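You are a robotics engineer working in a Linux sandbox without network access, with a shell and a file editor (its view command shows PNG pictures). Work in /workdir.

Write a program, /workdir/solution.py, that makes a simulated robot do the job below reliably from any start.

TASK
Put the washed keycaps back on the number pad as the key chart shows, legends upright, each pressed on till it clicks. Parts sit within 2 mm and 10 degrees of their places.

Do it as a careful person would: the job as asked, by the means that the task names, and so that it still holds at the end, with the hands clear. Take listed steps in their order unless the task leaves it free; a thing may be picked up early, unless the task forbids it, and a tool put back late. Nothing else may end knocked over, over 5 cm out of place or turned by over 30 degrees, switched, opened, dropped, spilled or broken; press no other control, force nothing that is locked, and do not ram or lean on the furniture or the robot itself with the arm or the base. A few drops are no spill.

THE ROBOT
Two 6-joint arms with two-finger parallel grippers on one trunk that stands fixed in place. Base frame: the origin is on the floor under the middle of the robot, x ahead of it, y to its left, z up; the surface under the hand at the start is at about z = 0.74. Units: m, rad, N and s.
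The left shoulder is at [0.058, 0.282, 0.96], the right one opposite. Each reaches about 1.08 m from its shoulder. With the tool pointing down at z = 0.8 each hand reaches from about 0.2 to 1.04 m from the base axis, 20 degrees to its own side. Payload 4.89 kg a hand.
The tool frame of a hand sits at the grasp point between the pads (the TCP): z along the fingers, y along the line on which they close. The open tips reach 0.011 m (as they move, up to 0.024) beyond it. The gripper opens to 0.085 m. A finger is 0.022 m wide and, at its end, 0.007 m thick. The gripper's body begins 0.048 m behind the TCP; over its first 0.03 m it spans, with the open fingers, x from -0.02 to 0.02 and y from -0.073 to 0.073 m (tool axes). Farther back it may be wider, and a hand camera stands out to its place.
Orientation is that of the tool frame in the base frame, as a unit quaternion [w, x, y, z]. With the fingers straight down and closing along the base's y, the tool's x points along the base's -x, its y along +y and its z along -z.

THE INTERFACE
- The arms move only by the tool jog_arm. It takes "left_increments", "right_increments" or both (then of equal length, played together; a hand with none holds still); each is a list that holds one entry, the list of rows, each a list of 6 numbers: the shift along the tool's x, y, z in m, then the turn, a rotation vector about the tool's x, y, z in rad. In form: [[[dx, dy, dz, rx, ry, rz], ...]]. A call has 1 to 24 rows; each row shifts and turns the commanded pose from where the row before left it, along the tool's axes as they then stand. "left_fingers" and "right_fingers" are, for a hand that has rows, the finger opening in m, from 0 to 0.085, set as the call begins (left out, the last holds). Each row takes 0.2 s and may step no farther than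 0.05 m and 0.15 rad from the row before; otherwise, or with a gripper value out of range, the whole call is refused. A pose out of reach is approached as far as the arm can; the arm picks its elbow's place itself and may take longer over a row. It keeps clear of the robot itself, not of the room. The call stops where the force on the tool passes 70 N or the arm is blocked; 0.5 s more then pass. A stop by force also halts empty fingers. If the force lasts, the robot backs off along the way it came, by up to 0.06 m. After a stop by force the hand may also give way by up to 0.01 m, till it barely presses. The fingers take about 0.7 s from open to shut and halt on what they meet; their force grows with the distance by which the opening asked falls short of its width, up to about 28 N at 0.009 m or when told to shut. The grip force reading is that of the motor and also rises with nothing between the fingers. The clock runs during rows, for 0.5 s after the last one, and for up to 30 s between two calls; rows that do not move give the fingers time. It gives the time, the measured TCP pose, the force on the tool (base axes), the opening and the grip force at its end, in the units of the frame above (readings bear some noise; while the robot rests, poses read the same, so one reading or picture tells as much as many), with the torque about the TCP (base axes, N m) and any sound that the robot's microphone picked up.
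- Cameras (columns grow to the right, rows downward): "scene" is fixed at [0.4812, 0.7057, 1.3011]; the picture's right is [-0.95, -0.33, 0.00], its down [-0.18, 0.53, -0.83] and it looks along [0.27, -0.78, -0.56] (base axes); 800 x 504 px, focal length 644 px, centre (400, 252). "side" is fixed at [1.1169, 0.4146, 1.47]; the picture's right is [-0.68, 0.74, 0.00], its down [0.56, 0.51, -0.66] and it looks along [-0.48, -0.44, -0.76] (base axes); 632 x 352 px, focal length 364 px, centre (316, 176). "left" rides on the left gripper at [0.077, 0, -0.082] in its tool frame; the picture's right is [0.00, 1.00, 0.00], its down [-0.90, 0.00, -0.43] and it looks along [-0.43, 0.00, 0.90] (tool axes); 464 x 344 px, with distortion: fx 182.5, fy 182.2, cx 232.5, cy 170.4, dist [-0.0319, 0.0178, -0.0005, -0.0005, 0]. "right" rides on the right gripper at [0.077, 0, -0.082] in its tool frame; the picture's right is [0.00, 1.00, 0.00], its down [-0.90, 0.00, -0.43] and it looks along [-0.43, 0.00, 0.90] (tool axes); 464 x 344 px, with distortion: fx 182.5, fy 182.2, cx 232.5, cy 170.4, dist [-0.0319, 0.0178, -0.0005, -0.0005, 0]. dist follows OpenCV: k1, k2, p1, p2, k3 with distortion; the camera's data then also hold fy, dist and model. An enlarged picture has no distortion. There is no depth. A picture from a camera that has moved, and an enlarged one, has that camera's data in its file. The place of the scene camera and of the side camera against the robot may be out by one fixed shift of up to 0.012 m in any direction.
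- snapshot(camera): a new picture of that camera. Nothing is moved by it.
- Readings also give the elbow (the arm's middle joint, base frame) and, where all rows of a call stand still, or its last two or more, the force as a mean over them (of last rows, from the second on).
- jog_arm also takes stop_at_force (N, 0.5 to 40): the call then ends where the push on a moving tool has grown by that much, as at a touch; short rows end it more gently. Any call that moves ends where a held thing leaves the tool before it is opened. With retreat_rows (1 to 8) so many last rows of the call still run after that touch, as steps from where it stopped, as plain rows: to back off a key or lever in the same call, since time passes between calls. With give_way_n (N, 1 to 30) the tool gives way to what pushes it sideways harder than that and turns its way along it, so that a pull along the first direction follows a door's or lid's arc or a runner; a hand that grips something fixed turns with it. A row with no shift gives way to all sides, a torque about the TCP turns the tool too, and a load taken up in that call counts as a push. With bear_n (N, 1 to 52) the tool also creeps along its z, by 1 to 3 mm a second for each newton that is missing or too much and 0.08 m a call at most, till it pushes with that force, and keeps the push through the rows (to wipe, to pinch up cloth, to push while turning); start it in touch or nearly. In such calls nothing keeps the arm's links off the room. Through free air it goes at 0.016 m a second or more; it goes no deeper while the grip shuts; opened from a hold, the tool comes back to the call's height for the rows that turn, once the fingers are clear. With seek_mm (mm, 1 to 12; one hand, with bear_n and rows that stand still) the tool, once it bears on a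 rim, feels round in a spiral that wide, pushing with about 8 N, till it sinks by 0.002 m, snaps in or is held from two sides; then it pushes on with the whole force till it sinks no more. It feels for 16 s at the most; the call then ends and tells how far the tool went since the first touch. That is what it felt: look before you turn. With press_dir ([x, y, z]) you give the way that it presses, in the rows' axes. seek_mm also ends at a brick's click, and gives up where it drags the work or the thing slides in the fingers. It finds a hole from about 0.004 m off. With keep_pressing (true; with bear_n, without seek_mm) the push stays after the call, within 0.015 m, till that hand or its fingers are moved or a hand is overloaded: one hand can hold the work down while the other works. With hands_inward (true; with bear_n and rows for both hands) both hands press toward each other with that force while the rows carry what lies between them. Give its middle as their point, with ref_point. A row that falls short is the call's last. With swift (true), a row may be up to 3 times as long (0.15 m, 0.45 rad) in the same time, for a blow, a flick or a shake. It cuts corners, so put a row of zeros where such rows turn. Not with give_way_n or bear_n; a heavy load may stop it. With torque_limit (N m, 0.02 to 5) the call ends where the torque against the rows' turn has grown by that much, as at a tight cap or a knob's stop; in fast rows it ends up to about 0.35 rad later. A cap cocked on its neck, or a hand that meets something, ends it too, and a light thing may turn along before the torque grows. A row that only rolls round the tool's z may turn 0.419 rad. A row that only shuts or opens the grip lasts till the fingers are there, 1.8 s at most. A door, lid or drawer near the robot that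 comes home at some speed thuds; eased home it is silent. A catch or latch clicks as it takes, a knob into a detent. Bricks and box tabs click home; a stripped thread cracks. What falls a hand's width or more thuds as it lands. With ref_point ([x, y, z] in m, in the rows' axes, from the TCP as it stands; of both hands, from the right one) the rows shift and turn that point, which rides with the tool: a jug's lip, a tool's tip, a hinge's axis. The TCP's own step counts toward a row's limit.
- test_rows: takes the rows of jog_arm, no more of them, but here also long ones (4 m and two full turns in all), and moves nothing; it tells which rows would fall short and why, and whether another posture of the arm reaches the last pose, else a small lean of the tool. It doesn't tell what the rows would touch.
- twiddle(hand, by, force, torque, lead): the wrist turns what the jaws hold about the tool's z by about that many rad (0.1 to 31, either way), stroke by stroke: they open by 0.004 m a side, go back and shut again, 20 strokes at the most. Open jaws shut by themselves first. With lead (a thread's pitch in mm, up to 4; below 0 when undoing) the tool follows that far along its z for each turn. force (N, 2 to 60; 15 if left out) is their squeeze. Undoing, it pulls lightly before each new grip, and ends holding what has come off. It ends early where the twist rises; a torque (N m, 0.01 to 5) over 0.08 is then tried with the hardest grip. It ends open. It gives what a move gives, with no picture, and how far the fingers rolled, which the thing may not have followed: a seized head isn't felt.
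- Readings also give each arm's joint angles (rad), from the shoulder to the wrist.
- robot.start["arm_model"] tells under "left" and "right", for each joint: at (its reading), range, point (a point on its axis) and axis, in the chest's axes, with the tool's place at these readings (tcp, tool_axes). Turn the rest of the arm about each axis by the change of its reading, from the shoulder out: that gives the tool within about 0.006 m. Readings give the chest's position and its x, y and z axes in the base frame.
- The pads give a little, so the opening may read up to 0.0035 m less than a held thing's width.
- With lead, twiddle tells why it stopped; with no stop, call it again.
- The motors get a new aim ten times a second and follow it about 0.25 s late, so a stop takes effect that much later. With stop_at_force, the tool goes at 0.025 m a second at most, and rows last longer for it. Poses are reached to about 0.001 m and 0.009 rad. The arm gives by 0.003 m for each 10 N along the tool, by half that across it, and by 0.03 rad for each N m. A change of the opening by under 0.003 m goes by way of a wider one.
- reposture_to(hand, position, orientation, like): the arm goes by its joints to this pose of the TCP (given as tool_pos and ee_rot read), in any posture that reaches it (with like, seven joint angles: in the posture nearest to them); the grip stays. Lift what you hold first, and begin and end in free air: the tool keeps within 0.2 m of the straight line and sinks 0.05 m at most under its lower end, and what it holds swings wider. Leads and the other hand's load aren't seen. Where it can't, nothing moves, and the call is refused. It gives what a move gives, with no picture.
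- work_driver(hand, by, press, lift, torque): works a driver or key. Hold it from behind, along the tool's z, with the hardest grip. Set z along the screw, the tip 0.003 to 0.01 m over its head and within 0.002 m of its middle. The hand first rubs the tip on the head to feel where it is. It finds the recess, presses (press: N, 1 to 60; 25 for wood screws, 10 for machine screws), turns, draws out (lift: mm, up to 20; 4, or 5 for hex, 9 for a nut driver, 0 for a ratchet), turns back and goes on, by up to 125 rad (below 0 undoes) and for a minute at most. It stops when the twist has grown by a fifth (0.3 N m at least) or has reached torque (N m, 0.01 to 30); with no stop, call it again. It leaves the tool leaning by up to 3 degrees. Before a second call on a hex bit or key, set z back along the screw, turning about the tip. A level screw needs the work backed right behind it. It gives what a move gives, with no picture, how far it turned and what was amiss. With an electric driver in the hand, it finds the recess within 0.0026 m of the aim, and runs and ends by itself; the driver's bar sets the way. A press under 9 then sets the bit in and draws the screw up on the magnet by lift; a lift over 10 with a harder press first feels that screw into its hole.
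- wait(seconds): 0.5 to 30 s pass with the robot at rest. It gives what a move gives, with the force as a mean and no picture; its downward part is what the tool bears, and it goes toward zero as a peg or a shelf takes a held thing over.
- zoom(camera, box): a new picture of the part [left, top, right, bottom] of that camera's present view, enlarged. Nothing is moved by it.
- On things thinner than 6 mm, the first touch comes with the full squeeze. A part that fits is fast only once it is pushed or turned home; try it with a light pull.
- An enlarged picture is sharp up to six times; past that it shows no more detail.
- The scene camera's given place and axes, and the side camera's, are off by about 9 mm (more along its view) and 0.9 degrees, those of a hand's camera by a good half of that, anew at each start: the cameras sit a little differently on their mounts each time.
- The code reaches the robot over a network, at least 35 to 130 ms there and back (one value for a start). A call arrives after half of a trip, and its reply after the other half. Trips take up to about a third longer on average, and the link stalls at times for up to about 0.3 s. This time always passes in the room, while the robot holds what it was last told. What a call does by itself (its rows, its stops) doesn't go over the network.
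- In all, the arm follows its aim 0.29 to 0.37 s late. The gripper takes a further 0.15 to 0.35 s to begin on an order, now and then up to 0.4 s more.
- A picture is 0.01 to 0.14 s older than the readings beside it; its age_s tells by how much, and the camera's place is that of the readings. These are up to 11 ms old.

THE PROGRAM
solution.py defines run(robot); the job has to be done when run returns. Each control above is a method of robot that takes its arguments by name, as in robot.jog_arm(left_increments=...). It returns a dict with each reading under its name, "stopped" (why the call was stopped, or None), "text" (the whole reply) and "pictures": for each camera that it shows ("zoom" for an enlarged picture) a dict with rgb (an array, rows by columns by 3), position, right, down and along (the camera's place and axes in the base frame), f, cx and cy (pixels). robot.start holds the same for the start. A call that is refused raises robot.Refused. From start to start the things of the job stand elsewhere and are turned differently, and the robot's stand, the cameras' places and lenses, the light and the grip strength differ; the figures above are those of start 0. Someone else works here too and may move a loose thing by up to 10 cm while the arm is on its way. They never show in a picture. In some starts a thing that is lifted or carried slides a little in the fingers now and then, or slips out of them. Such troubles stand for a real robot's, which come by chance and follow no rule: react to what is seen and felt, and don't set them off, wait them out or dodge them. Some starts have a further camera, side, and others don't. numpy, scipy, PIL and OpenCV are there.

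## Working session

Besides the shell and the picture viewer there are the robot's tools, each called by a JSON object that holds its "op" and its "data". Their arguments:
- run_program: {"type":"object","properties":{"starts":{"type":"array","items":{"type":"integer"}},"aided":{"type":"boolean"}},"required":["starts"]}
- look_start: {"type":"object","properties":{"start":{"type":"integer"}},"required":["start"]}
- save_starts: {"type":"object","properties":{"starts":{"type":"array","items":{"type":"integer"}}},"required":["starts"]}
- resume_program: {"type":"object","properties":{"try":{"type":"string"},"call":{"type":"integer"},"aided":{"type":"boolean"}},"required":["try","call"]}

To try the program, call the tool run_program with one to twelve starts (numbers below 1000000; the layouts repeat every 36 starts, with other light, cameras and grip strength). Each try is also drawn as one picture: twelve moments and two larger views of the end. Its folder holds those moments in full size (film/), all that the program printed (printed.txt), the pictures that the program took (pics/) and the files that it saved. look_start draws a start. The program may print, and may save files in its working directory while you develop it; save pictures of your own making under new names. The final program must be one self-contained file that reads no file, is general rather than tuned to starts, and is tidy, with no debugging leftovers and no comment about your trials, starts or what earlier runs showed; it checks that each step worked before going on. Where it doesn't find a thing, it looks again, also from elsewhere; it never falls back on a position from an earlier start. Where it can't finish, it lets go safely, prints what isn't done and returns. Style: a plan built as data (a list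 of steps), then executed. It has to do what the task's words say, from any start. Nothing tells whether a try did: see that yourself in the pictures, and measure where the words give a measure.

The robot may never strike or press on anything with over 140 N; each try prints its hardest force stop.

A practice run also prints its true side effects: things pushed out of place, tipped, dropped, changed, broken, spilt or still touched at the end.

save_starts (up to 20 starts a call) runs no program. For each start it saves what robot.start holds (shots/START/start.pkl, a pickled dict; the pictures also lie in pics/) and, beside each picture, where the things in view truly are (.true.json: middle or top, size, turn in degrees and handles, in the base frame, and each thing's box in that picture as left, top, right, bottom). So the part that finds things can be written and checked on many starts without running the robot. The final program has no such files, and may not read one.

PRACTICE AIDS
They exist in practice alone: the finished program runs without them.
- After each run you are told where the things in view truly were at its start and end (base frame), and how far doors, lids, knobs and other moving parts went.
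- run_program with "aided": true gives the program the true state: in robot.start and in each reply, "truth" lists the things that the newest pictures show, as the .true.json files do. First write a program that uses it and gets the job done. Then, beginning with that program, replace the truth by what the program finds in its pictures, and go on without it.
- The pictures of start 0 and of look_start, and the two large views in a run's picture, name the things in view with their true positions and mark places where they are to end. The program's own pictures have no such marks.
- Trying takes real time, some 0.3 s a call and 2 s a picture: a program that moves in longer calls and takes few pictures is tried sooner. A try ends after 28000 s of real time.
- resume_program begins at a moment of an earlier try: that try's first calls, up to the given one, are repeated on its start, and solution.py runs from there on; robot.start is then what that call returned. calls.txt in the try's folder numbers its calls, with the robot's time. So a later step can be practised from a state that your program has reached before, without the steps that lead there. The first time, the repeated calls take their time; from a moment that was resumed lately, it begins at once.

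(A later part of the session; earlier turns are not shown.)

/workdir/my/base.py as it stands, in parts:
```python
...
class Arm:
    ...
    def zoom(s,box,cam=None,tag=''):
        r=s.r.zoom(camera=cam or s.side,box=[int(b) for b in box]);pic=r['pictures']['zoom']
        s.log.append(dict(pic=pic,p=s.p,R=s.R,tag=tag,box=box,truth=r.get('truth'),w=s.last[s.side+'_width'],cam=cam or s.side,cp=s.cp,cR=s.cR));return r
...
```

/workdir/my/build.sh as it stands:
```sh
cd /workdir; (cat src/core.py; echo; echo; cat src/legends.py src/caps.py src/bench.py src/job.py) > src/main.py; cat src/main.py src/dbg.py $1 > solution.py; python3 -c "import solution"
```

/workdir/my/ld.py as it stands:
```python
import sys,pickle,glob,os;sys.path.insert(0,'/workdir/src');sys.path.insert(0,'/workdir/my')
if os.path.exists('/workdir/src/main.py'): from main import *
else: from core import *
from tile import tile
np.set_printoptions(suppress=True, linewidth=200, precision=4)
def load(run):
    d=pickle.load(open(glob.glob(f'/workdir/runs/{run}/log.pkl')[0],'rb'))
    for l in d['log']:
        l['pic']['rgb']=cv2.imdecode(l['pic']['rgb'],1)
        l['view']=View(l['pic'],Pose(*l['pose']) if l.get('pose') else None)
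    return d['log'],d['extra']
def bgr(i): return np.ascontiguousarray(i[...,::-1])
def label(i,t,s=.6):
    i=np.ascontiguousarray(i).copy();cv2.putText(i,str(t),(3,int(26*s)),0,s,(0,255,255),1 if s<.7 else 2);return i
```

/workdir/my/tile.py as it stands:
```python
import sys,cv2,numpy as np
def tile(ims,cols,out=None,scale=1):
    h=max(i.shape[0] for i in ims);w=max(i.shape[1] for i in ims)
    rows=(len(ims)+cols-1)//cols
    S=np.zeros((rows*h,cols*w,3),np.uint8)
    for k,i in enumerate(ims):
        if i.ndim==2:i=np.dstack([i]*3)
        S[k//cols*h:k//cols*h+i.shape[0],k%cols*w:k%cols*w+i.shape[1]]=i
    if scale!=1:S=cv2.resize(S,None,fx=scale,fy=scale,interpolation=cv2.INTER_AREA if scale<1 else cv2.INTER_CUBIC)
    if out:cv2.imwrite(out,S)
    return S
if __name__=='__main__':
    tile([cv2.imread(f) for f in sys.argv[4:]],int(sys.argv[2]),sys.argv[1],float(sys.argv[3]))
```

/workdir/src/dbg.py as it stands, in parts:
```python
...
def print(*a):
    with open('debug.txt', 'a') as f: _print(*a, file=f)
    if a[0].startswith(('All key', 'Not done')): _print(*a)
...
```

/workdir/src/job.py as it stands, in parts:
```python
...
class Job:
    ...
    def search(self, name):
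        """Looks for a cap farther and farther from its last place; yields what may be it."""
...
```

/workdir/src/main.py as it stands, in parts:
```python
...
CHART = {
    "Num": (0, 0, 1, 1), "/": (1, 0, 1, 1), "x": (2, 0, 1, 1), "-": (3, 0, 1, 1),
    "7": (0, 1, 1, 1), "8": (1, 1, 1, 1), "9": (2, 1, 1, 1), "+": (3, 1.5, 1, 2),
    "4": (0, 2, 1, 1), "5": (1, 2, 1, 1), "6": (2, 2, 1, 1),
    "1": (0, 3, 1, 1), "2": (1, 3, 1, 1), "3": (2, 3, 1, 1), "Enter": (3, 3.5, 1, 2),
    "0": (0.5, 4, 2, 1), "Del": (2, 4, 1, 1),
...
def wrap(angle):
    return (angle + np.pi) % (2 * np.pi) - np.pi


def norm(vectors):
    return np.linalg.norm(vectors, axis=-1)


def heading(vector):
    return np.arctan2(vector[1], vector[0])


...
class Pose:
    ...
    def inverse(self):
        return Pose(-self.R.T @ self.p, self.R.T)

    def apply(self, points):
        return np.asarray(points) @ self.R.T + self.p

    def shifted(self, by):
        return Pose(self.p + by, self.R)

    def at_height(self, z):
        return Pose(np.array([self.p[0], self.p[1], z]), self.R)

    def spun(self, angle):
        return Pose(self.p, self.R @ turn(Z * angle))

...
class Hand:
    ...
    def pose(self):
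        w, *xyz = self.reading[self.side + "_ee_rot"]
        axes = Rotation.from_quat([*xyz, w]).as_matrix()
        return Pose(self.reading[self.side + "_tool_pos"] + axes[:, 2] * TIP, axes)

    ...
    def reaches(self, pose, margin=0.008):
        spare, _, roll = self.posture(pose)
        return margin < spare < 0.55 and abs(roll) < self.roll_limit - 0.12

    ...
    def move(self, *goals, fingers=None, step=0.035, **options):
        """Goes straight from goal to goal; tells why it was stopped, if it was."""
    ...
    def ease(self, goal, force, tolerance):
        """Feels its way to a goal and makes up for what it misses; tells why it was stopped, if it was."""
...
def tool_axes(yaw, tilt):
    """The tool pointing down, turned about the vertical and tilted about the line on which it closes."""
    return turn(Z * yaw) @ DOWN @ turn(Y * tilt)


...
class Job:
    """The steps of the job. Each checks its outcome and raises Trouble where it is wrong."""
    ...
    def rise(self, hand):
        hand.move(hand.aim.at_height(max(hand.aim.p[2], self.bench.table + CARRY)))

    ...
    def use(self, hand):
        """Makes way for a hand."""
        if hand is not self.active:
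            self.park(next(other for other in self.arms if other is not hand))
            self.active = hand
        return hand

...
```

```bash
cd /workdir && ls runs/021_start1; cat > my/note.sh <<'E'
for d in /workdir/runs/$1*; do echo "== $(basename $d)"; grep -v -E "fit_mount|right_way_up|grasp (left|right) cost 0\.|survey missing \[\]|fit_outline|recover/sits|scan unread|^All key|release at" $d/debug.txt | cut -c1-${2:-170} | head -${3:-25}; done
E
sh my/note.sh 021; cd my; python3 yaws.py 021
```

```text
calls.txt
debug.txt
film
film.png
log.pkl
pics
printed.txt
solution.py
== 021_start1
   88 find_legend check_way_up/confirm / 0.12 shift [ 3.4  0.4 -0. ] yaw 4 w 0.0399 true-est [ 1.5 71.9 -0.1] yaw -176 tilt 0
check_way_up / did not work: the cap is no longer as it was seen
   149 find_legend run/put_on_stem - 0.74 shift [-0.5 -0.1  0.1] yaw -0 w 0.0151 true-est [ 0.1 -0.2 -0.4] yaw 0 tilt 1
   >> call 180 309.2 stopped in row 5 (left hand): the held thing left the tool; the commanded pose is now the measured one [0.8385 0.0987 0.8234]
put_on_stem 8 did not work: stopped in row 5 (left hand): the held thing left the tool; the commanded pose is now the measured one
   187 fallen_on_pad None rough [22. 22.] at [0.787 0.12  0.777] lean 0 | true-est [-2.6  2.5 -6.6] yaw 91 tilt 31
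make_ready 8 did not work: the fingers did not get the cap
   198 fallen_on_pad None rough [21. 22.] at [0.787 0.123 0.777] lean 0 | true-est [-3.4  1.9 -8.6] yaw 2 tilt 17
   201 grasp left cost 1.4 tilt 0.00 w 0.0157 held [ 0.2  0.  -9.7] None rough [21. 22.] at [0.787 0.123 0.777] lean 0 | true-est [-1.   3.9 -7.6] yaw 1 tilt 15
   >> call 202 357.0 stopped in row 15 (left hand): the held thing left the tool; the commanded pose is now the measured one [0.8091 0.2005 0.8241]
make_ready 8 did not work: stopped in row 15 (left hand): the held thing left the tool; the commanded pose is now the measured one
   210 grasp right cost 1.6 tilt -0.13 w 0.0164 held [-6.1 -0.  -8. ] 9 at [ 0.931 -0.058  0.746] lean 0 | true-est [ 0.3  0.3 -0.1] yaw 0 tilt 1
   >> call 223 409.8 stopped in row 23 (left hand): the held thing left the tool; the commanded pose is now the measured one [0.8369 0.0796 0.8248]
put_on_stem 9 did not work: stopped in row 23 (left hand): the held thing left the tool; the commanded pose is now the measured one
   232 fallen_on_pad None rough [20. 23.] at [0.83  0.073 0.777] lean 0 | true-est [ 2.3 -0.4 -3.6] yaw 2 tilt 158
   236 grasp left cost 1.6 tilt 0.00 w 0.0176 held [ -0.4   0.  -10.5] None rough [20. 23.] at [0.83  0.073 0.777] lean 0 | true-est [ 9.3 -0.3  0.4] yaw 21 tilt 161
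   >> call 238 444.6 stopped in row 22 (left hand): the force on the tool changed by as much as was asked; the commanded pose now lies on the row's line, as far along as 
   254 find_legend new/examine 9 0.49 shift [-7.4 -4.4  0. ] yaw -32 w 0.0401 true-est [-2.1  0.7  2.9] yaw 58 tilt 161
   254 examine None at [ 0.74  -0.047  0.746] lean 180 | true-est [-1.8  0.7  2.9] yaw 180 tilt 161
   258 grasp right cost 3.6 tilt 0.77 w 0.0176 held [-7.6 -0.   7. ] None at [ 0.74  -0.047  0.746] lean 180 | true-est [ 0.1 -0.4 -0.1] yaw 180 tilt 179
   275 find_legend new/examine 9 0.48 shift [ 6.5 -2.5 -0. ] yaw -151 w 0.0403 true-est [0.  0.3 1.9] yaw 119 tilt 97
   275 examine None at [ 0.733 -0.049  0.748] lean 97 | true-est [ 0.3 -0.4 -0.2] yaw -90 tilt 97
   280 grasp left cost 1.8 tilt -0.51 w 0.0177 held [ 5.9  0.  -2.8] None at [ 0.732 -0.048  0.748] lean 97 | true-est [0.6 1.2 0.8] yaw -83 tilt 97
   300 find_legend put_on_stem/sits_on_stem 9 0.99 shift [-1.   0.7 -0. ] yaw 0 w 0.0212 true-est [ 1.  -0.5  0.9] yaw 1 tilt 0
   321 find_legend put_on_stem/sits_on_stem + 0.99 shift [-1.3  0.4  0. ] yaw 0 w 0.0223 true-est [ 0.5 -0.4  0.9] yaw -0 tilt 0
== 021_start10
   295 grasp right cost 1.3 tilt -0.13 w 0.0165 held [-1.4  0.  -8.4] 2 at [ 0.923 -0.06   0.746] lean 0 | true-est [ 0.3 -0.3  0. ] yaw -1 tilt 0
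real 946 cpu 28
== 021_start11
   >> call 92 148.3 stopped in row 8 (left hand): the force on the tool changed by as much as was asked; the commanded pose now lies on the row's line, as far along as th
put_on_stem Num did not work: stopped in row 8 (left hand): the force on the tool changed by as much as was asked; the commanded pose now lies on the row's line, as far a
   106 find_legend new/examine 1 1.00 shift [11.3 18.1 -0.6] yaw 24 w 0.0402 true-est [-7.6 19.5  0. ] yaw 23 tilt 0
   106 find_legend new/examine Num 0.59 shift [18.9 12.1 -1. ] yaw -67 w 0.0402 true-est [-2.6  0.5  2. ] yaw 56 tilt 97
   106 examine None at [0.917 0.116 0.748] lean 97 | true-est [-0.2  0.  -0.2] yaw 91 tilt 97
   109 grasp left cost 3.2 tilt -0.64 w 0.0165 held [10.  -0.   2.2] None at [0.916 0.117 0.748] lean 97 | true-est [-0.4 -0.5 -0.2] yaw 87 tilt 96
   257 grasp left cost 1.9 tilt -0.26 w 0.0168 held [-6.2  0.  -5.3] + at [0.979 0.079 0.746] lean 0 | true-est [0.8 0.1 0. ] yaw 0 tilt 0
   289 grasp left cost 2.5 tilt -0.51 w 0.0165 held [-1.5 -0.  -3.7] 4 at [ 0.99  -0.01   0.746] lean 0 | true-est [1.  0.7 0. ] yaw 2 tilt 0
take 4 did not work: the fingers did not get the cap
   >> call 445 830.9 stopped in row 9 (left hand): the held thing left the tool; the commanded pose is now the measured one [0.7138 0.0116 0.8237]
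put_on_stem Del did not work: stopped in row 9 (left hand): the held thing left the tool; the commanded pose is now the measured one
   459 find_legend new/examine Del 0.48 shift [ 7.  -4.8 -0. ] yaw 124 w 0.0401
   459 examine None at [ 0.71  -0.032  0.748] lean 97
   462 grasp left cost 3.2 tilt 0.90 w 0.0171 held [-5.2  0.  -2.3] None at [ 0.71  -0.032  0.748] lean 97
real 1277 cpu 48
== 021_start13
   107 grasp right cost 1.3 tilt -0.13 w 0.0165 held [-0.5 -0.  -7.2] / at [ 0.917 -0.078  0.746] lean 0 | true-est [-0.  -0.4 -0.1] yaw -0 tilt 1
   141 grasp right cost 2.6 tilt -0.51 w 0.0159 held [-1.8 -0.  -2.7] x at [ 1.044 -0.135  0.746] lean 0 | true-est [-0.2 -0.4 -0.1] yaw 0 tilt 0
   176 grasp right cost 2.0 tilt -0.39 w 0.0162 held [-1.9  0.  -5.4] - at [ 0.969 -0.048  0.746] lean 0 | true-est [ 0.1 -0.6 -0.1] yaw -2 tilt 0
   232 find_legend put_on_stem/sits_on_stem 8 0.99 shift [-0.6  0.1 -0. ] yaw -6 w 0.0219 true-est [-0.1  0.5  0.9] yaw -6 tilt 0
   236 find_legend inspect/sits_on_stem 8 0.98 shift [0.1 0.2 0. ] yaw -6 w 0.0400 true-est [-0.1  0.5 -0.1] yaw -6 tilt 0
   255 grasp left cost 2.6 tilt -0.51 w 0.0349 held [-1.8  0.  -3. ] + at [1.004 0.079 0.746] lean 0 | true-est [ 0.7 -0.6 -0.1] yaw -0 tilt 0
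   354 find_legend put_on_stem/sits_on_stem 2 0.99 shift [-1.2  0.4 -0. ] yaw 0 w 0.0212 true-est [0.  0.4 0.9] yaw 0 tilt 0
real 1118 cpu 35
== 021_start5
   80 find_legend run/put_on_stem Num 0.76 shift [-0.1  0.1 -0. ] yaw 1 w 0.0159 true-est [-0.4 -0.4  0.3] yaw 1 tilt 2
   102 find_legend run/put_on_stem / 0.79 shift [-0.1  0.   0. ] yaw -1 w 0.0154 true-est [ 0.1 -0.5  0.5] yaw 0 tilt 1
   >> call 169 302.2 stopped in row 14 (left hand): the held thing left the tool; the commanded pose is now the measured one [ 0.7943 -0.0403  0.8234]
put_on_stem 8 did not work: stopped in row 14 (left hand): the held thing left the tool; the commanded pose is now the measured one
   >> call 369 710.2 stopped in row 12 (left hand): the held thing left the tool; the commanded pose is now the measured one [0.8091 0.0354 0.8219]
put_on_stem Del did not work: stopped in row 12 (left hand): the held thing left the tool; the commanded pose is now the measured one
real 933 cpu 26
== 021_start7
   111 grasp left cost 1.9 tilt -0.39 w 0.0166 held [-2.6 -0.  -5.5] / at [0.989 0.081 0.746] lean 0 | true-est [ 0.2  0.5 -0. ] yaw -179 tilt 0
   129 find_legend run/put_on_stem / 0.79 shift [-0.  -0.1  0. ] yaw -0 w 0.0151 true-est [-0.4 -0.4  0. ] yaw -1 tilt 1
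   167 find_legend put_on_stem/sits_on_stem x 0.99 shift [-1.4  0.3  0.2] yaw -1 w 0.0210 true-est [-0.   0.6  1. ] yaw -1 tilt 0
   250 find_legend put_on_stem/sits_on_stem + 0.99 shift [-1.5  0.3  0.1] yaw 1 w 0.0217 true-est [0.5 0.7 1. ] yaw 1 tilt 0
   259 grasp right cost 2.3 tilt -0.38 w 0.0161 held [-7.3  0.  -3.3] 4 at [ 0.979 -0.018  0.746] lean 0 | true-est [ 0.1  0.2 -0. ] yaw -1 tilt 1
   >> call 336 612.6 stopped in row 24 (left hand): the held thing left the tool; the commanded pose is now the measured one [ 0.7911 -0.0589  0.8239]
put_on_stem 2 did not work: stopped in row 24 (left hand): the held thing left the tool; the commanded pose is now the measured one
real 1004 cpu 34
== 021_start8
   114 grasp right cost 1.6 tilt -0.25 w 0.0169 held [-2.8  0.  -7. ] x at [ 0.968 -0.132  0.746] lean 0 | true-est [ 0.4 -0.6  0.5] yaw -1 tilt 0
   155 find_legend run/put_on_stem - 0.78 shift [0. 0. 0.] yaw -0 w 0.0155 true-est [ 0.2  0.  -0.1] yaw -0 tilt 0
   >> call 268 473.8 stopped in row 9 (left hand): the held thing left the tool; the commanded pose is now the measured one [0.8203 0.1852 0.8233]
put_on_stem 6 did not work: stopped in row 9 (left hand): the held thing left the tool; the commanded pose is now the measured one
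   329 grasp left cost 2.5 tilt 0.00 w 0.0171 held [ -4.5  -0.  -11.3] 3 at [0.921 0.34  0.746] lean 0 | true-est [-0.4 -0.3  0.5] yaw 0 tilt 1
   402 find_legend put_on_stem/sits_on_stem Del 0.98 shift [-1.7  0.1  0.2] yaw -0 w 0.0210
real 1011 cpu 31
== 021_start9
   89 find_legend check_way_up/confirm / 0.99 shift [-0.2 -1.2 -0. ] yaw -1 w 0.0401 true-est [ 0.7  0.9 -0.1] yaw 179 tilt 0
   151 find_legend grasp/confirm 7 1.00 shift [-0.1  1.9 -0. ] yaw -1 w 0.0296 true-est [ 1.1  1.8 -0.1] yaw -2 tilt 0
   166 find_legend grasp/confirm 8 1.00 shift [-1.3  0.5 -0. ] yaw 2 w 0.0298 true-est [ 1.2  1.4 -0.1] yaw 1 tilt 0
   >> call 351 638.1 stopped in row 15 (right hand): the held thing left the tool; the commanded pose is now the measured one [ 0.8107 -0.0459  0.8239]
put_on_stem Del did not work: stopped in row 15 (right hand): the held thing left the tool; the commanded pose is now the measured one
real 876 cpu 27
100 [64 31  4  1]
tilt 0 76 0.79
tilt 0.03 10 0.54
tilt 0.1 10 0.64
tilt 0.15 4 0.7
dz -9 22 0.54
dz -5 33 0.96
dz -4.3 35 0.64
dz -3.5 8 0.62
dz -2.7 2 1.01
021_start9 Enter left before 0 after 3 tilt 0.00 w 34.5 [ 0.1   0.06 -4.3 ] 0 90
```

```bash
cd /workdir/my && cat > ends.py <<'E'
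import sys,glob,json,os
from ld import *
ims=[]
for d in sorted(sum((glob.glob(f'/workdir/runs/{a}*') for a in sys.argv[1:]),[])):
    f=sorted(glob.glob(d+'/pics/*.png')+glob.glob(d+'/pics/*.jpg'),key=lambda f:int(os.path.basename(f).split('_')[0]))[-1]
    im=cv2.imread(f); ims.append(label(im[20:-20,50:-50],os.path.basename(d)))
tile(ims,4,'o.png',.9)
E
python3 ends.py 021; ls ../runs/021_start1/pics | tail -3; sed -n 5,16p ../runs/021_start11/debug.txt | cut -c1-330
```

```text
537_zoom.png
541_zoom.json
541_zoom.png
   81 release at [ 0.76  -0.01   0.742] tilt 0.00
   89 grasp left cost 0.2 tilt -0.06 w 0.0156 held [-1.  -0.  -4.1] Num at [ 0.76  -0.01   0.746] lean 0 | true-est [-0.5  0.3  0. ] yaw 0 tilt 1
   >> call 92 148.3 stopped in row 8 (left hand): the force on the tool changed by as much as was asked; the commanded pose now lies on the row's line, as far along as the tool got [0.9064 0.0675 0.8057]
put_on_stem Num did not work: stopped in row 8 (left hand): the force on the tool changed by as much as was asked; the commanded pose now lies on the row's line, as far along as the tool got
   95 find_legend recover/sits_on_stem Num 0.20 shift [ 1.5 -3.5  0.2] yaw 1 w 0.0398 true-est [  8.9  47.4 -23. ] yaw 146 tilt 97
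   98 scan unread [[0.92, 0.116, 0.746]]
   106 find_legend new/examine 1 1.00 shift [11.3 18.1 -0.6] yaw 24 w 0.0402 true-est [-7.6 19.5  0. ] yaw 23 tilt 0
   106 find_legend new/examine Num 0.59 shift [18.9 12.1 -1. ] yaw -67 w 0.0402 true-est [-2.6  0.5  2. ] yaw 56 tilt 97
   106 fit_outline miss 0.20 3 views None at [0.917 0.116 0.748] lean 97 | true-est [-0.2  0.  -0.2] yaw 91 tilt 97
   106 fit_outline miss 0.20 3 views None at [0.917 0.116 0.748] lean 97 | true-est [-0.2  0.  -0.2] yaw 1 tilt 97
   106 fit_outline miss 0.26 3 views None at [0.917 0.116 0.748] lean 97 | true-est [-0.2  0.1 -0.2] yaw 90 tilt 97
   106 fit_outline miss 0.26 3 views None at [0.917 0.116 0.748] lean 97 | true-est [-0.2  0.1 -0.2] yaw 0 tilt 97
```

View /workdir/my/o.png

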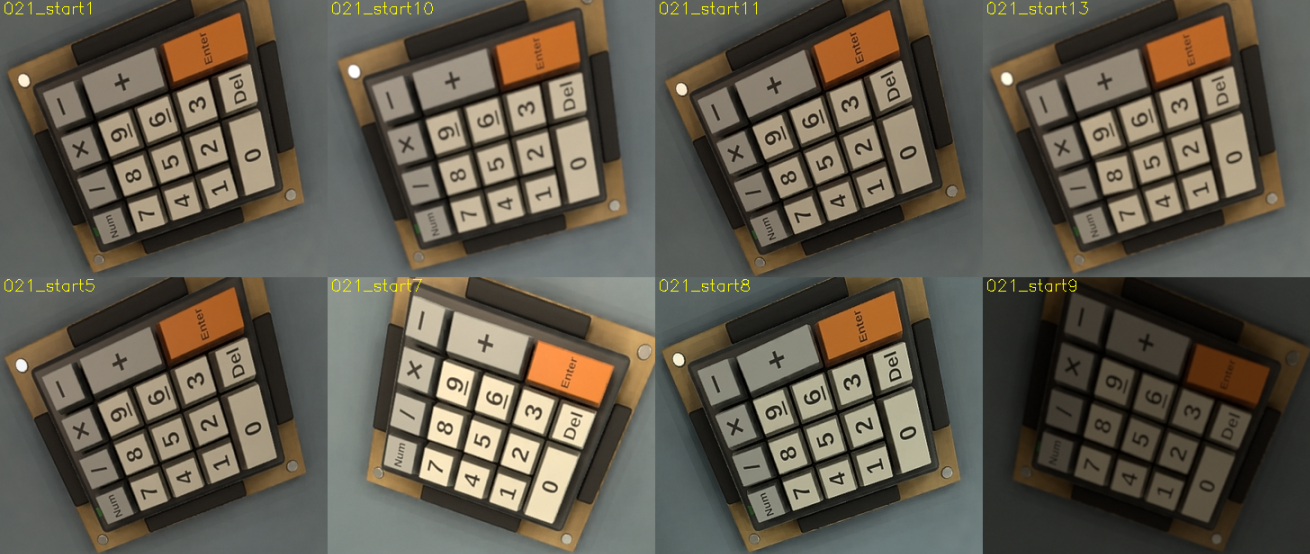

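```bash
cd /workdir && cp src/main.py old/main_b.py && cat > src/exp7.py <<'E'
def _run(robot):
    job = Job(robot); h = job.arms[0]; job.use(h)
    names = [n for n, t in SPY.truth.items() if n in CHART and norm((t['centre'] - h.shoulder)[:2]) < 0.86 and t['centre'][0] < 0.87 and CHART[n][2:] == (1, 1)]
    def rel(n):
        robot.zoom(camera='left', box=[182, 180, 282, 255]); t = SPY.truth[n]
        return np.r_[h.pose.inverse().apply(np.array(t['centre']) + Z * .006) * 1e3, np.degrees(wrap(np.radians(t['yaw']) - heading(-h.pose.R[:, 0]))), t['tilt'], h.width * 1e3]
    for i in range(36):
        n = names[i % len(names)]; robot.snapshot(camera='left'); t = SPY.truth[n]; d = (0.010, 0.007)[i % 2]
        if t['tilt'] > 3 or t['centre'][2] > 0.748: continue
        g = Pose(np.array(t['centre']) + Z * (0.006 - d), tool_axes(np.radians(t['yaw']), 0))
        if not h.reaches(g): g = g.spun(np.pi)
        h.move(g.at_height(0.8), fingers=0.03)
        if h.ease(g, 5, 0.001): job.rise(h); continue
        h.move(fingers=0)
        if h.width < 0.008: job.rise(h); continue
        a = rel(n); t0 = h.reading['clock']
        far = g.at_height(0.8).shifted(np.array([-0.03, 0.08 * np.sign(0.05 - g.p[1]), 0]))
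        s = h.move(g.at_height(0.8), far, g.at_height(0.8), step=0.015); b = rel(n)
        if not s: s = h.move(g.shifted(Z * 0.008), step=0.004); b = rel(n)
        print('T', i, n, d, round(h.reading['clock'] - t0, 1), (b - a).round(1), s and s[:60])
        if not s: h.move(g, step=0.003, stop_at_force=3)
        h.move(fingers=0.03); job.rise(h)
E
sh my/build.sh src/exp7.py
```

```text
(no output)
```

{"op": "run_program", "data": {"starts": [1,5,11,0], "aided": true}}

```text
start 1: the program ran to its end; ended at 794 s after 432 calls; force stops 0; side effects: none; picture: runs/022_start1/film.png
truly, at the start (base frame, m): num lock keycap middle [0.752, -0.023, 0.746], turned -153.0 degrees; divide keycap middle [0.924, 0.017, 0.746], turned -56.0 degrees; times keycap middle [0.746, -0.074, 0.746], turned 158.0 degrees; minus keycap middle [0.956, 0.189, 0.746], turned -144.0 degrees; one keycap middle [0.797, -0.051, 0.746], turned -50.0 degrees; two keycap middle [0.756, 0.205, 0.746], turned 161.0 degrees; three keycap middle [0.706, 0.058, 0.746], turned 136.0 degrees; four keycap middle [0.654, -0.06, 0.746], turned 48.0 degrees; five keycap middle [0.721, 0.017, 0.746], turned -9.0 degrees; six keycap middle [0.734, 0.144, 0.746], turned 128.0 degrees; seven keycap middle [0.667, 0.047, 0.746], turned 91.0 degrees; eight keycap middle [0.637, -0.008, 0.746], turned 115.0 degrees; nine keycap middle [0.931, -0.058, 0.746], turned 53.0 degrees; plus keycap middle [0.856, -0.077, 0.746], turned -105.0 degrees; enter keycap middle [0.856, 0.172, 0.746], turned 152.0 degrees; zero keycap middle [0.868, -0.002, 0.746], turned -150.0 degrees
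truly, at the end (base frame, m): num lock keycap middle [0.753, -0.023, 0.746], turned -153.0 degrees; divide keycap middle [0.924, 0.017, 0.746], turned -56.0 degrees; times keycap middle [0.747, -0.072, 0.746], turned 158.0 degrees; minus keycap middle [0.956, 0.189, 0.746], turned -144.0 degrees; one keycap middle [0.797, -0.051, 0.746], turned -50.0 degrees; two keycap middle [0.758, 0.205, 0.746], turned 161.0 degrees; three keycap middle [0.705, 0.056, 0.746], turned 137.0 degrees; four keycap middle [0.653, -0.059, 0.746], turned 48.0 degrees; five keycap middle [0.72, 0.016, 0.746], turned -9.0 degrees; six keycap middle [0.734, 0.144, 0.746], turned 128.0 degrees; seven keycap middle [0.667, 0.048, 0.746], turned 91.0 degrees; eight keycap middle [0.636, -0.009, 0.746], turned 115.0 degrees; nine keycap middle [0.931, -0.058, 0.746], turned 53.0 degrees; plus keycap middle [0.856, -0.077, 0.746], turned -105.0 degrees; enter keycap middle [0.856, 0.172, 0.746], turned 152.0 degrees; zero keycap middle [0.868, -0.002, 0.746], turned -150.0 degrees

start 5: the program ran to its end; ended at 702 s after 389 calls; force stops 0; side effects: none; picture: runs/022_start5/film.png
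truly, at the start (base frame, m): num lock keycap middle [0.857, -0.25, 0.746], turned 76.0 degrees; divide keycap middle [0.923, 0.099, 0.746], turned -69.0 degrees; times keycap middle [0.819, 0.152, 0.746], turned 117.0 degrees; minus keycap middle [0.69, 0.001, 0.746], turned -86.0 degrees; one keycap middle [0.872, -0.053, 0.746], turned 47.0 degrees; two keycap middle [0.79, -0.126, 0.746], turned -102.0 degrees; three keycap middle [0.633, 0.204, 0.746], turned -25.0 degrees; four keycap middle [0.969, 0.19, 0.746], turned -30.0 degrees; five keycap middle [0.911, -0.234, 0.746], turned -35.0 degrees; six keycap middle [0.682, 0.199, 0.746], turned 5.0 degrees; seven keycap middle [0.871, 0.148, 0.746], turned 150.0 degrees; eight keycap middle [0.794, -0.041, 0.746], turned 105.0 degrees; nine keycap middle [0.667, -0.09, 0.746], turned 41.0 degrees; plus keycap middle [0.745, -0.052, 0.746], turned 52.0 degrees; enter keycap middle [0.837, 0.244, 0.746], turned -49.0 degrees; zero keycap middle [0.651, 0.047, 0.746], turned -171.0 degrees
truly, at the end (base frame, m): num lock keycap middle [0.857, -0.25, 0.746], turned 76.0 degrees; divide keycap middle [0.923, 0.099, 0.746], turned -69.0 degrees; times keycap middle [0.676, 0.102, 0.748], turned -36.0 degrees; minus keycap middle [0.669, 0.011, 0.748], turned -64.0 degrees; one keycap middle [0.872, -0.053, 0.746], turned 47.0 degrees; two keycap middle [0.79, -0.126, 0.746], turned -102.0 degrees; three keycap middle [0.634, 0.203, 0.746], turned -24.0 degrees; four keycap middle [0.969, 0.19, 0.746], turned -30.0 degrees; five keycap middle [0.911, -0.234, 0.746], turned -35.0 degrees; six keycap middle [0.681, 0.198, 0.746], turned 5.0 degrees; seven keycap middle [0.871, 0.148, 0.746], turned 150.0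 degrees; eight keycap middle [0.794, -0.041, 0.746], turned 105.0 degrees; nine keycap middle [0.669, -0.091, 0.746], turned 41.0 degrees; plus keycap middle [0.722, -0.133, 0.746], turned 61.0 degrees; enter keycap middle [0.837, 0.244, 0.746], turned -49.0 degrees; zero keycap middle [0.651, 0.047, 0.746], turned -171.0 degrees

start 11: the program ran to its end; ended at 595 s after 339 calls; force stops 0; side effects: none; picture: runs/022_start11/film.png
truly, at the start (base frame, m): num lock keycap middle [0.902, -0.113, 0.746], turned 169.0 degrees; divide keycap middle [0.818, 0.22, 0.746], turned -178.0 degrees; times keycap middle [0.845, 0.111, 0.746], turned 11.0 degrees; minus keycap middle [0.694, 0.074, 0.746], turned -147.0 degrees; one keycap middle [0.912, 0.132, 0.746], turned 24.0 degrees; two keycap middle [0.747, -0.06, 0.746], turned 70.0 degrees; three keycap middle [0.862, 0.155, 0.746], turned -30.0 degrees; four keycap middle [0.99, -0.01, 0.746], turned -100.0 degrees; five keycap middle [0.739, 0.056, 0.746], turned 82.0 degrees; six keycap middle [0.801, -0.052, 0.746], turned -20.0 degrees; seven keycap middle [0.844, -0.128, 0.746], turned -154.0 degrees; eight keycap middle [0.789, -0.188, 0.746], turned 106.0 degrees; nine keycap middle [0.922, -0.253, 0.746], turned 163.0 degrees; plus keycap middle [0.979, 0.079, 0.746], turned 81.0 degrees; enter keycap middle [0.746, 0.153, 0.746], turned 144.0 degrees; zero keycap middle [0.684, 0.148, 0.746], turned 150.0 degrees
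truly, at the end (base frame, m): num lock keycap middle [0.902, -0.113, 0.746], turned 169.0 degrees; divide keycap middle [0.818, 0.218, 0.746], turned -178.0 degrees; times keycap middle [0.845, 0.111, 0.746], turned 11.0 degrees; minus keycap middle [0.689, 0.069, 0.748], turned -48.0 degrees; one keycap middle [0.912, 0.132, 0.746], turned 24.0 degrees; two keycap middle [0.746, -0.066, 0.746], turned 71.0 degrees; three keycap middle [0.86, 0.155, 0.746], turned -30.0 degrees; four keycap middle [0.99, -0.01, 0.746], turned -100.0 degrees; five keycap middle [0.738, 0.054, 0.746], turned 82.0 degrees; six keycap middle [0.801, -0.052, 0.746], turned -20.0 degrees; seven keycap middle [0.844, -0.128, 0.746], turned -154.0 degrees; eight keycap middle [0.789, -0.188, 0.746], turned 106.0 degrees; nine keycap middle [0.922, -0.253, 0.746], turned 163.0 degrees; plus keycap middle [0.979, 0.079, 0.746], turned 81.0 degrees; enter keycap middle [0.746, 0.153, 0.746], turned 144.0 degrees; zero keycap middle [0.684, 0.148, 0.746], turned 150.0 degrees

start 0: the program ran to its end; ended at 849 s after 428 calls; force stops 0; side effects: none; picture: runs/022_start0/film.png
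truly, at the start (base frame, m): num lock keycap middle [0.717, -0.088, 0.746], turned 136.0 degrees; divide keycap middle [0.686, 0.257, 0.746], turned -179.0 degrees; times keycap middle [0.869, -0.073, 0.746], turned -175.0 degrees; minus keycap middle [0.767, 0.261, 0.746], turned -158.0 degrees; one keycap middle [0.729, 0.314, 0.746], turned 148.0 degrees; two keycap middle [0.769, 0.313, 0.746], turned -112.0 degrees; three keycap middle [0.799, -0.022, 0.746], turned 136.0 degrees; four keycap middle [0.683, -0.015, 0.746], turned 127.0 degrees; five keycap middle [0.879, -0.172, 0.746], turned 39.0 degrees; six keycap middle [0.687, 0.044, 0.746], turned 92.0 degrees; seven keycap middle [0.94, 0.039, 0.746], turned 52.0 degrees; eight keycap middle [0.722, 0.096, 0.746], turned -39.0 degrees; nine keycap middle [0.651, -0.059, 0.746], turned -58.0 degrees; plus keycap middle [0.632, 0.289, 0.746], turned 49.0 degrees; enter keycap middle [0.708, 0.149, 0.746], turned 118.0 degrees; zero keycap middle [0.766, 0.196, 0.746], turned 56.0 degrees
truly, at the end (base frame, m): num lock keycap middle [0.717, -0.086, 0.746], turned 136.0 degrees; divide keycap middle [0.687, 0.264, 0.748], turned -179.0 degrees; times keycap middle [0.869, -0.073, 0.746], turned -175.0 degrees; minus keycap middle [0.768, 0.259, 0.746], turned -157.0 degrees; one keycap middle [0.729, 0.315, 0.746], turned 147.0 degrees; two keycap middle [0.769, 0.312, 0.746], turned -113.0 degrees; three keycap middle [0.799, -0.022, 0.746], turned 136.0 degrees; four keycap middle [0.684, -0.014, 0.746], turned 127.0 degrees; five keycap middle [0.879, -0.172, 0.746], turned 39.0 degrees; six keycap middle [0.687, 0.045, 0.746], turned 92.0 degrees; seven keycap middle [0.94, 0.039, 0.746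], turned 52.0 degrees; eight keycap middle [0.722, 0.095, 0.746], turned -40.0 degrees; nine keycap middle [0.641, -0.028, 0.746], turned -59.0 degrees; plus keycap middle [0.632, 0.289, 0.746], turned 49.0 degrees; enter keycap middle [0.708, 0.149, 0.746], turned 118.0 degrees; zero keycap middle [0.766, 0.196, 0.746], turned 56.0 degrees
```

```bash
cd /workdir && for d in runs/022*; do echo $d $(grep -c ^T $d/debug.txt); python3 - $d <<'E'
import sys,re,numpy as np
for l in open(sys.argv[1]+'/debug.txt'):
    if l.startswith('T'):
        v=np.array(re.search(r'\[(.*)\]',l).group(1).split(),float); v[3]=(v[3]+180)%360-180
        if (abs(v)>[1.3,1.3,1.3,2,2.5,.6]).any() or 'None' not in l: print(l[:170].rstrip())
E
done
```

```text
runs/022_start0 34
T 10 / 0.01 8.4 [  0.9   0.5  10.7  -0.   50.  -16.7] None
T 29 - 0.007 8.2 [ 0.4 -1.4  2.1 -0.  11.   0. ] None
T 35 9 0.007 3.3 [-43.6  -7.   54.7   0.    0.  -16.1] stopped in row 13 (left hand): the held thing left the tool;
runs/022_start1 34
runs/022_start11 25
T 2 - 0.01 5.2 [ -5.5   1.1  57.   99.   97.  -16.8] stopped in row 1 (left hand): the held thing left the tool;
runs/022_start5 32
T 16 - 0.01 2.8 [-52.9  -0.9  55.1  22.   96.  -16.8] stopped in row 11 (left hand): the held thing left the tool;
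T 20 x 0.01 8.3 [ 0.2  0.7  8.5  0.  -1.  -2.4] None
T 30 x 0.01 3.1 [ -73.8   91.1   56.  -153.    96.   -17.1] stopped in row 13 (left hand): the held thing left the tool;
```

```bash
cd /workdir && ls && ls src my && cat my/build.sh && sh my/build.sh && wc src/main.py solution.py
```

```text
my
old
pics
runs
shots
solution.py
src
start0
my:
base.py
build.sh
cal1.py
cal2.py
cal3.py
cal4.py
ed.py
ends.py
layouts.pkl
ld.py
map.py
mklegends.py
note.sh
o.png
off.py
reach.py
sheet.py
sheet0.png
sheet1.png
sheet2.png
simcal.py
t1.py
t2.py
t3.py
t4.py
t_guess.py
tile.py
tmpl.py
tops.pkl
tops2.pkl
tops2.py
tops3.py
v1.png
v2.png
yaws.py
zs.py

src:
bench.py
caps.py
core.py
dbg.py
exp1.py
exp1b.py
exp2.py
exp3.py
exp4.py
exp5.py
exp6.py
exp7.py
job.py
legends.py
main.py
cd /workdir; (cat src/core.py; echo; echo; cat src/legends.py src/caps.py src/bench.py src/job.py) > src/main.py; cat src/main.py src/dbg.py $1 > solution.py; python3 -c "import solution"
  1283   7522  62361 src/main.py
  1359   8191  67799 solution.py
  2642  15713 130160 total
```

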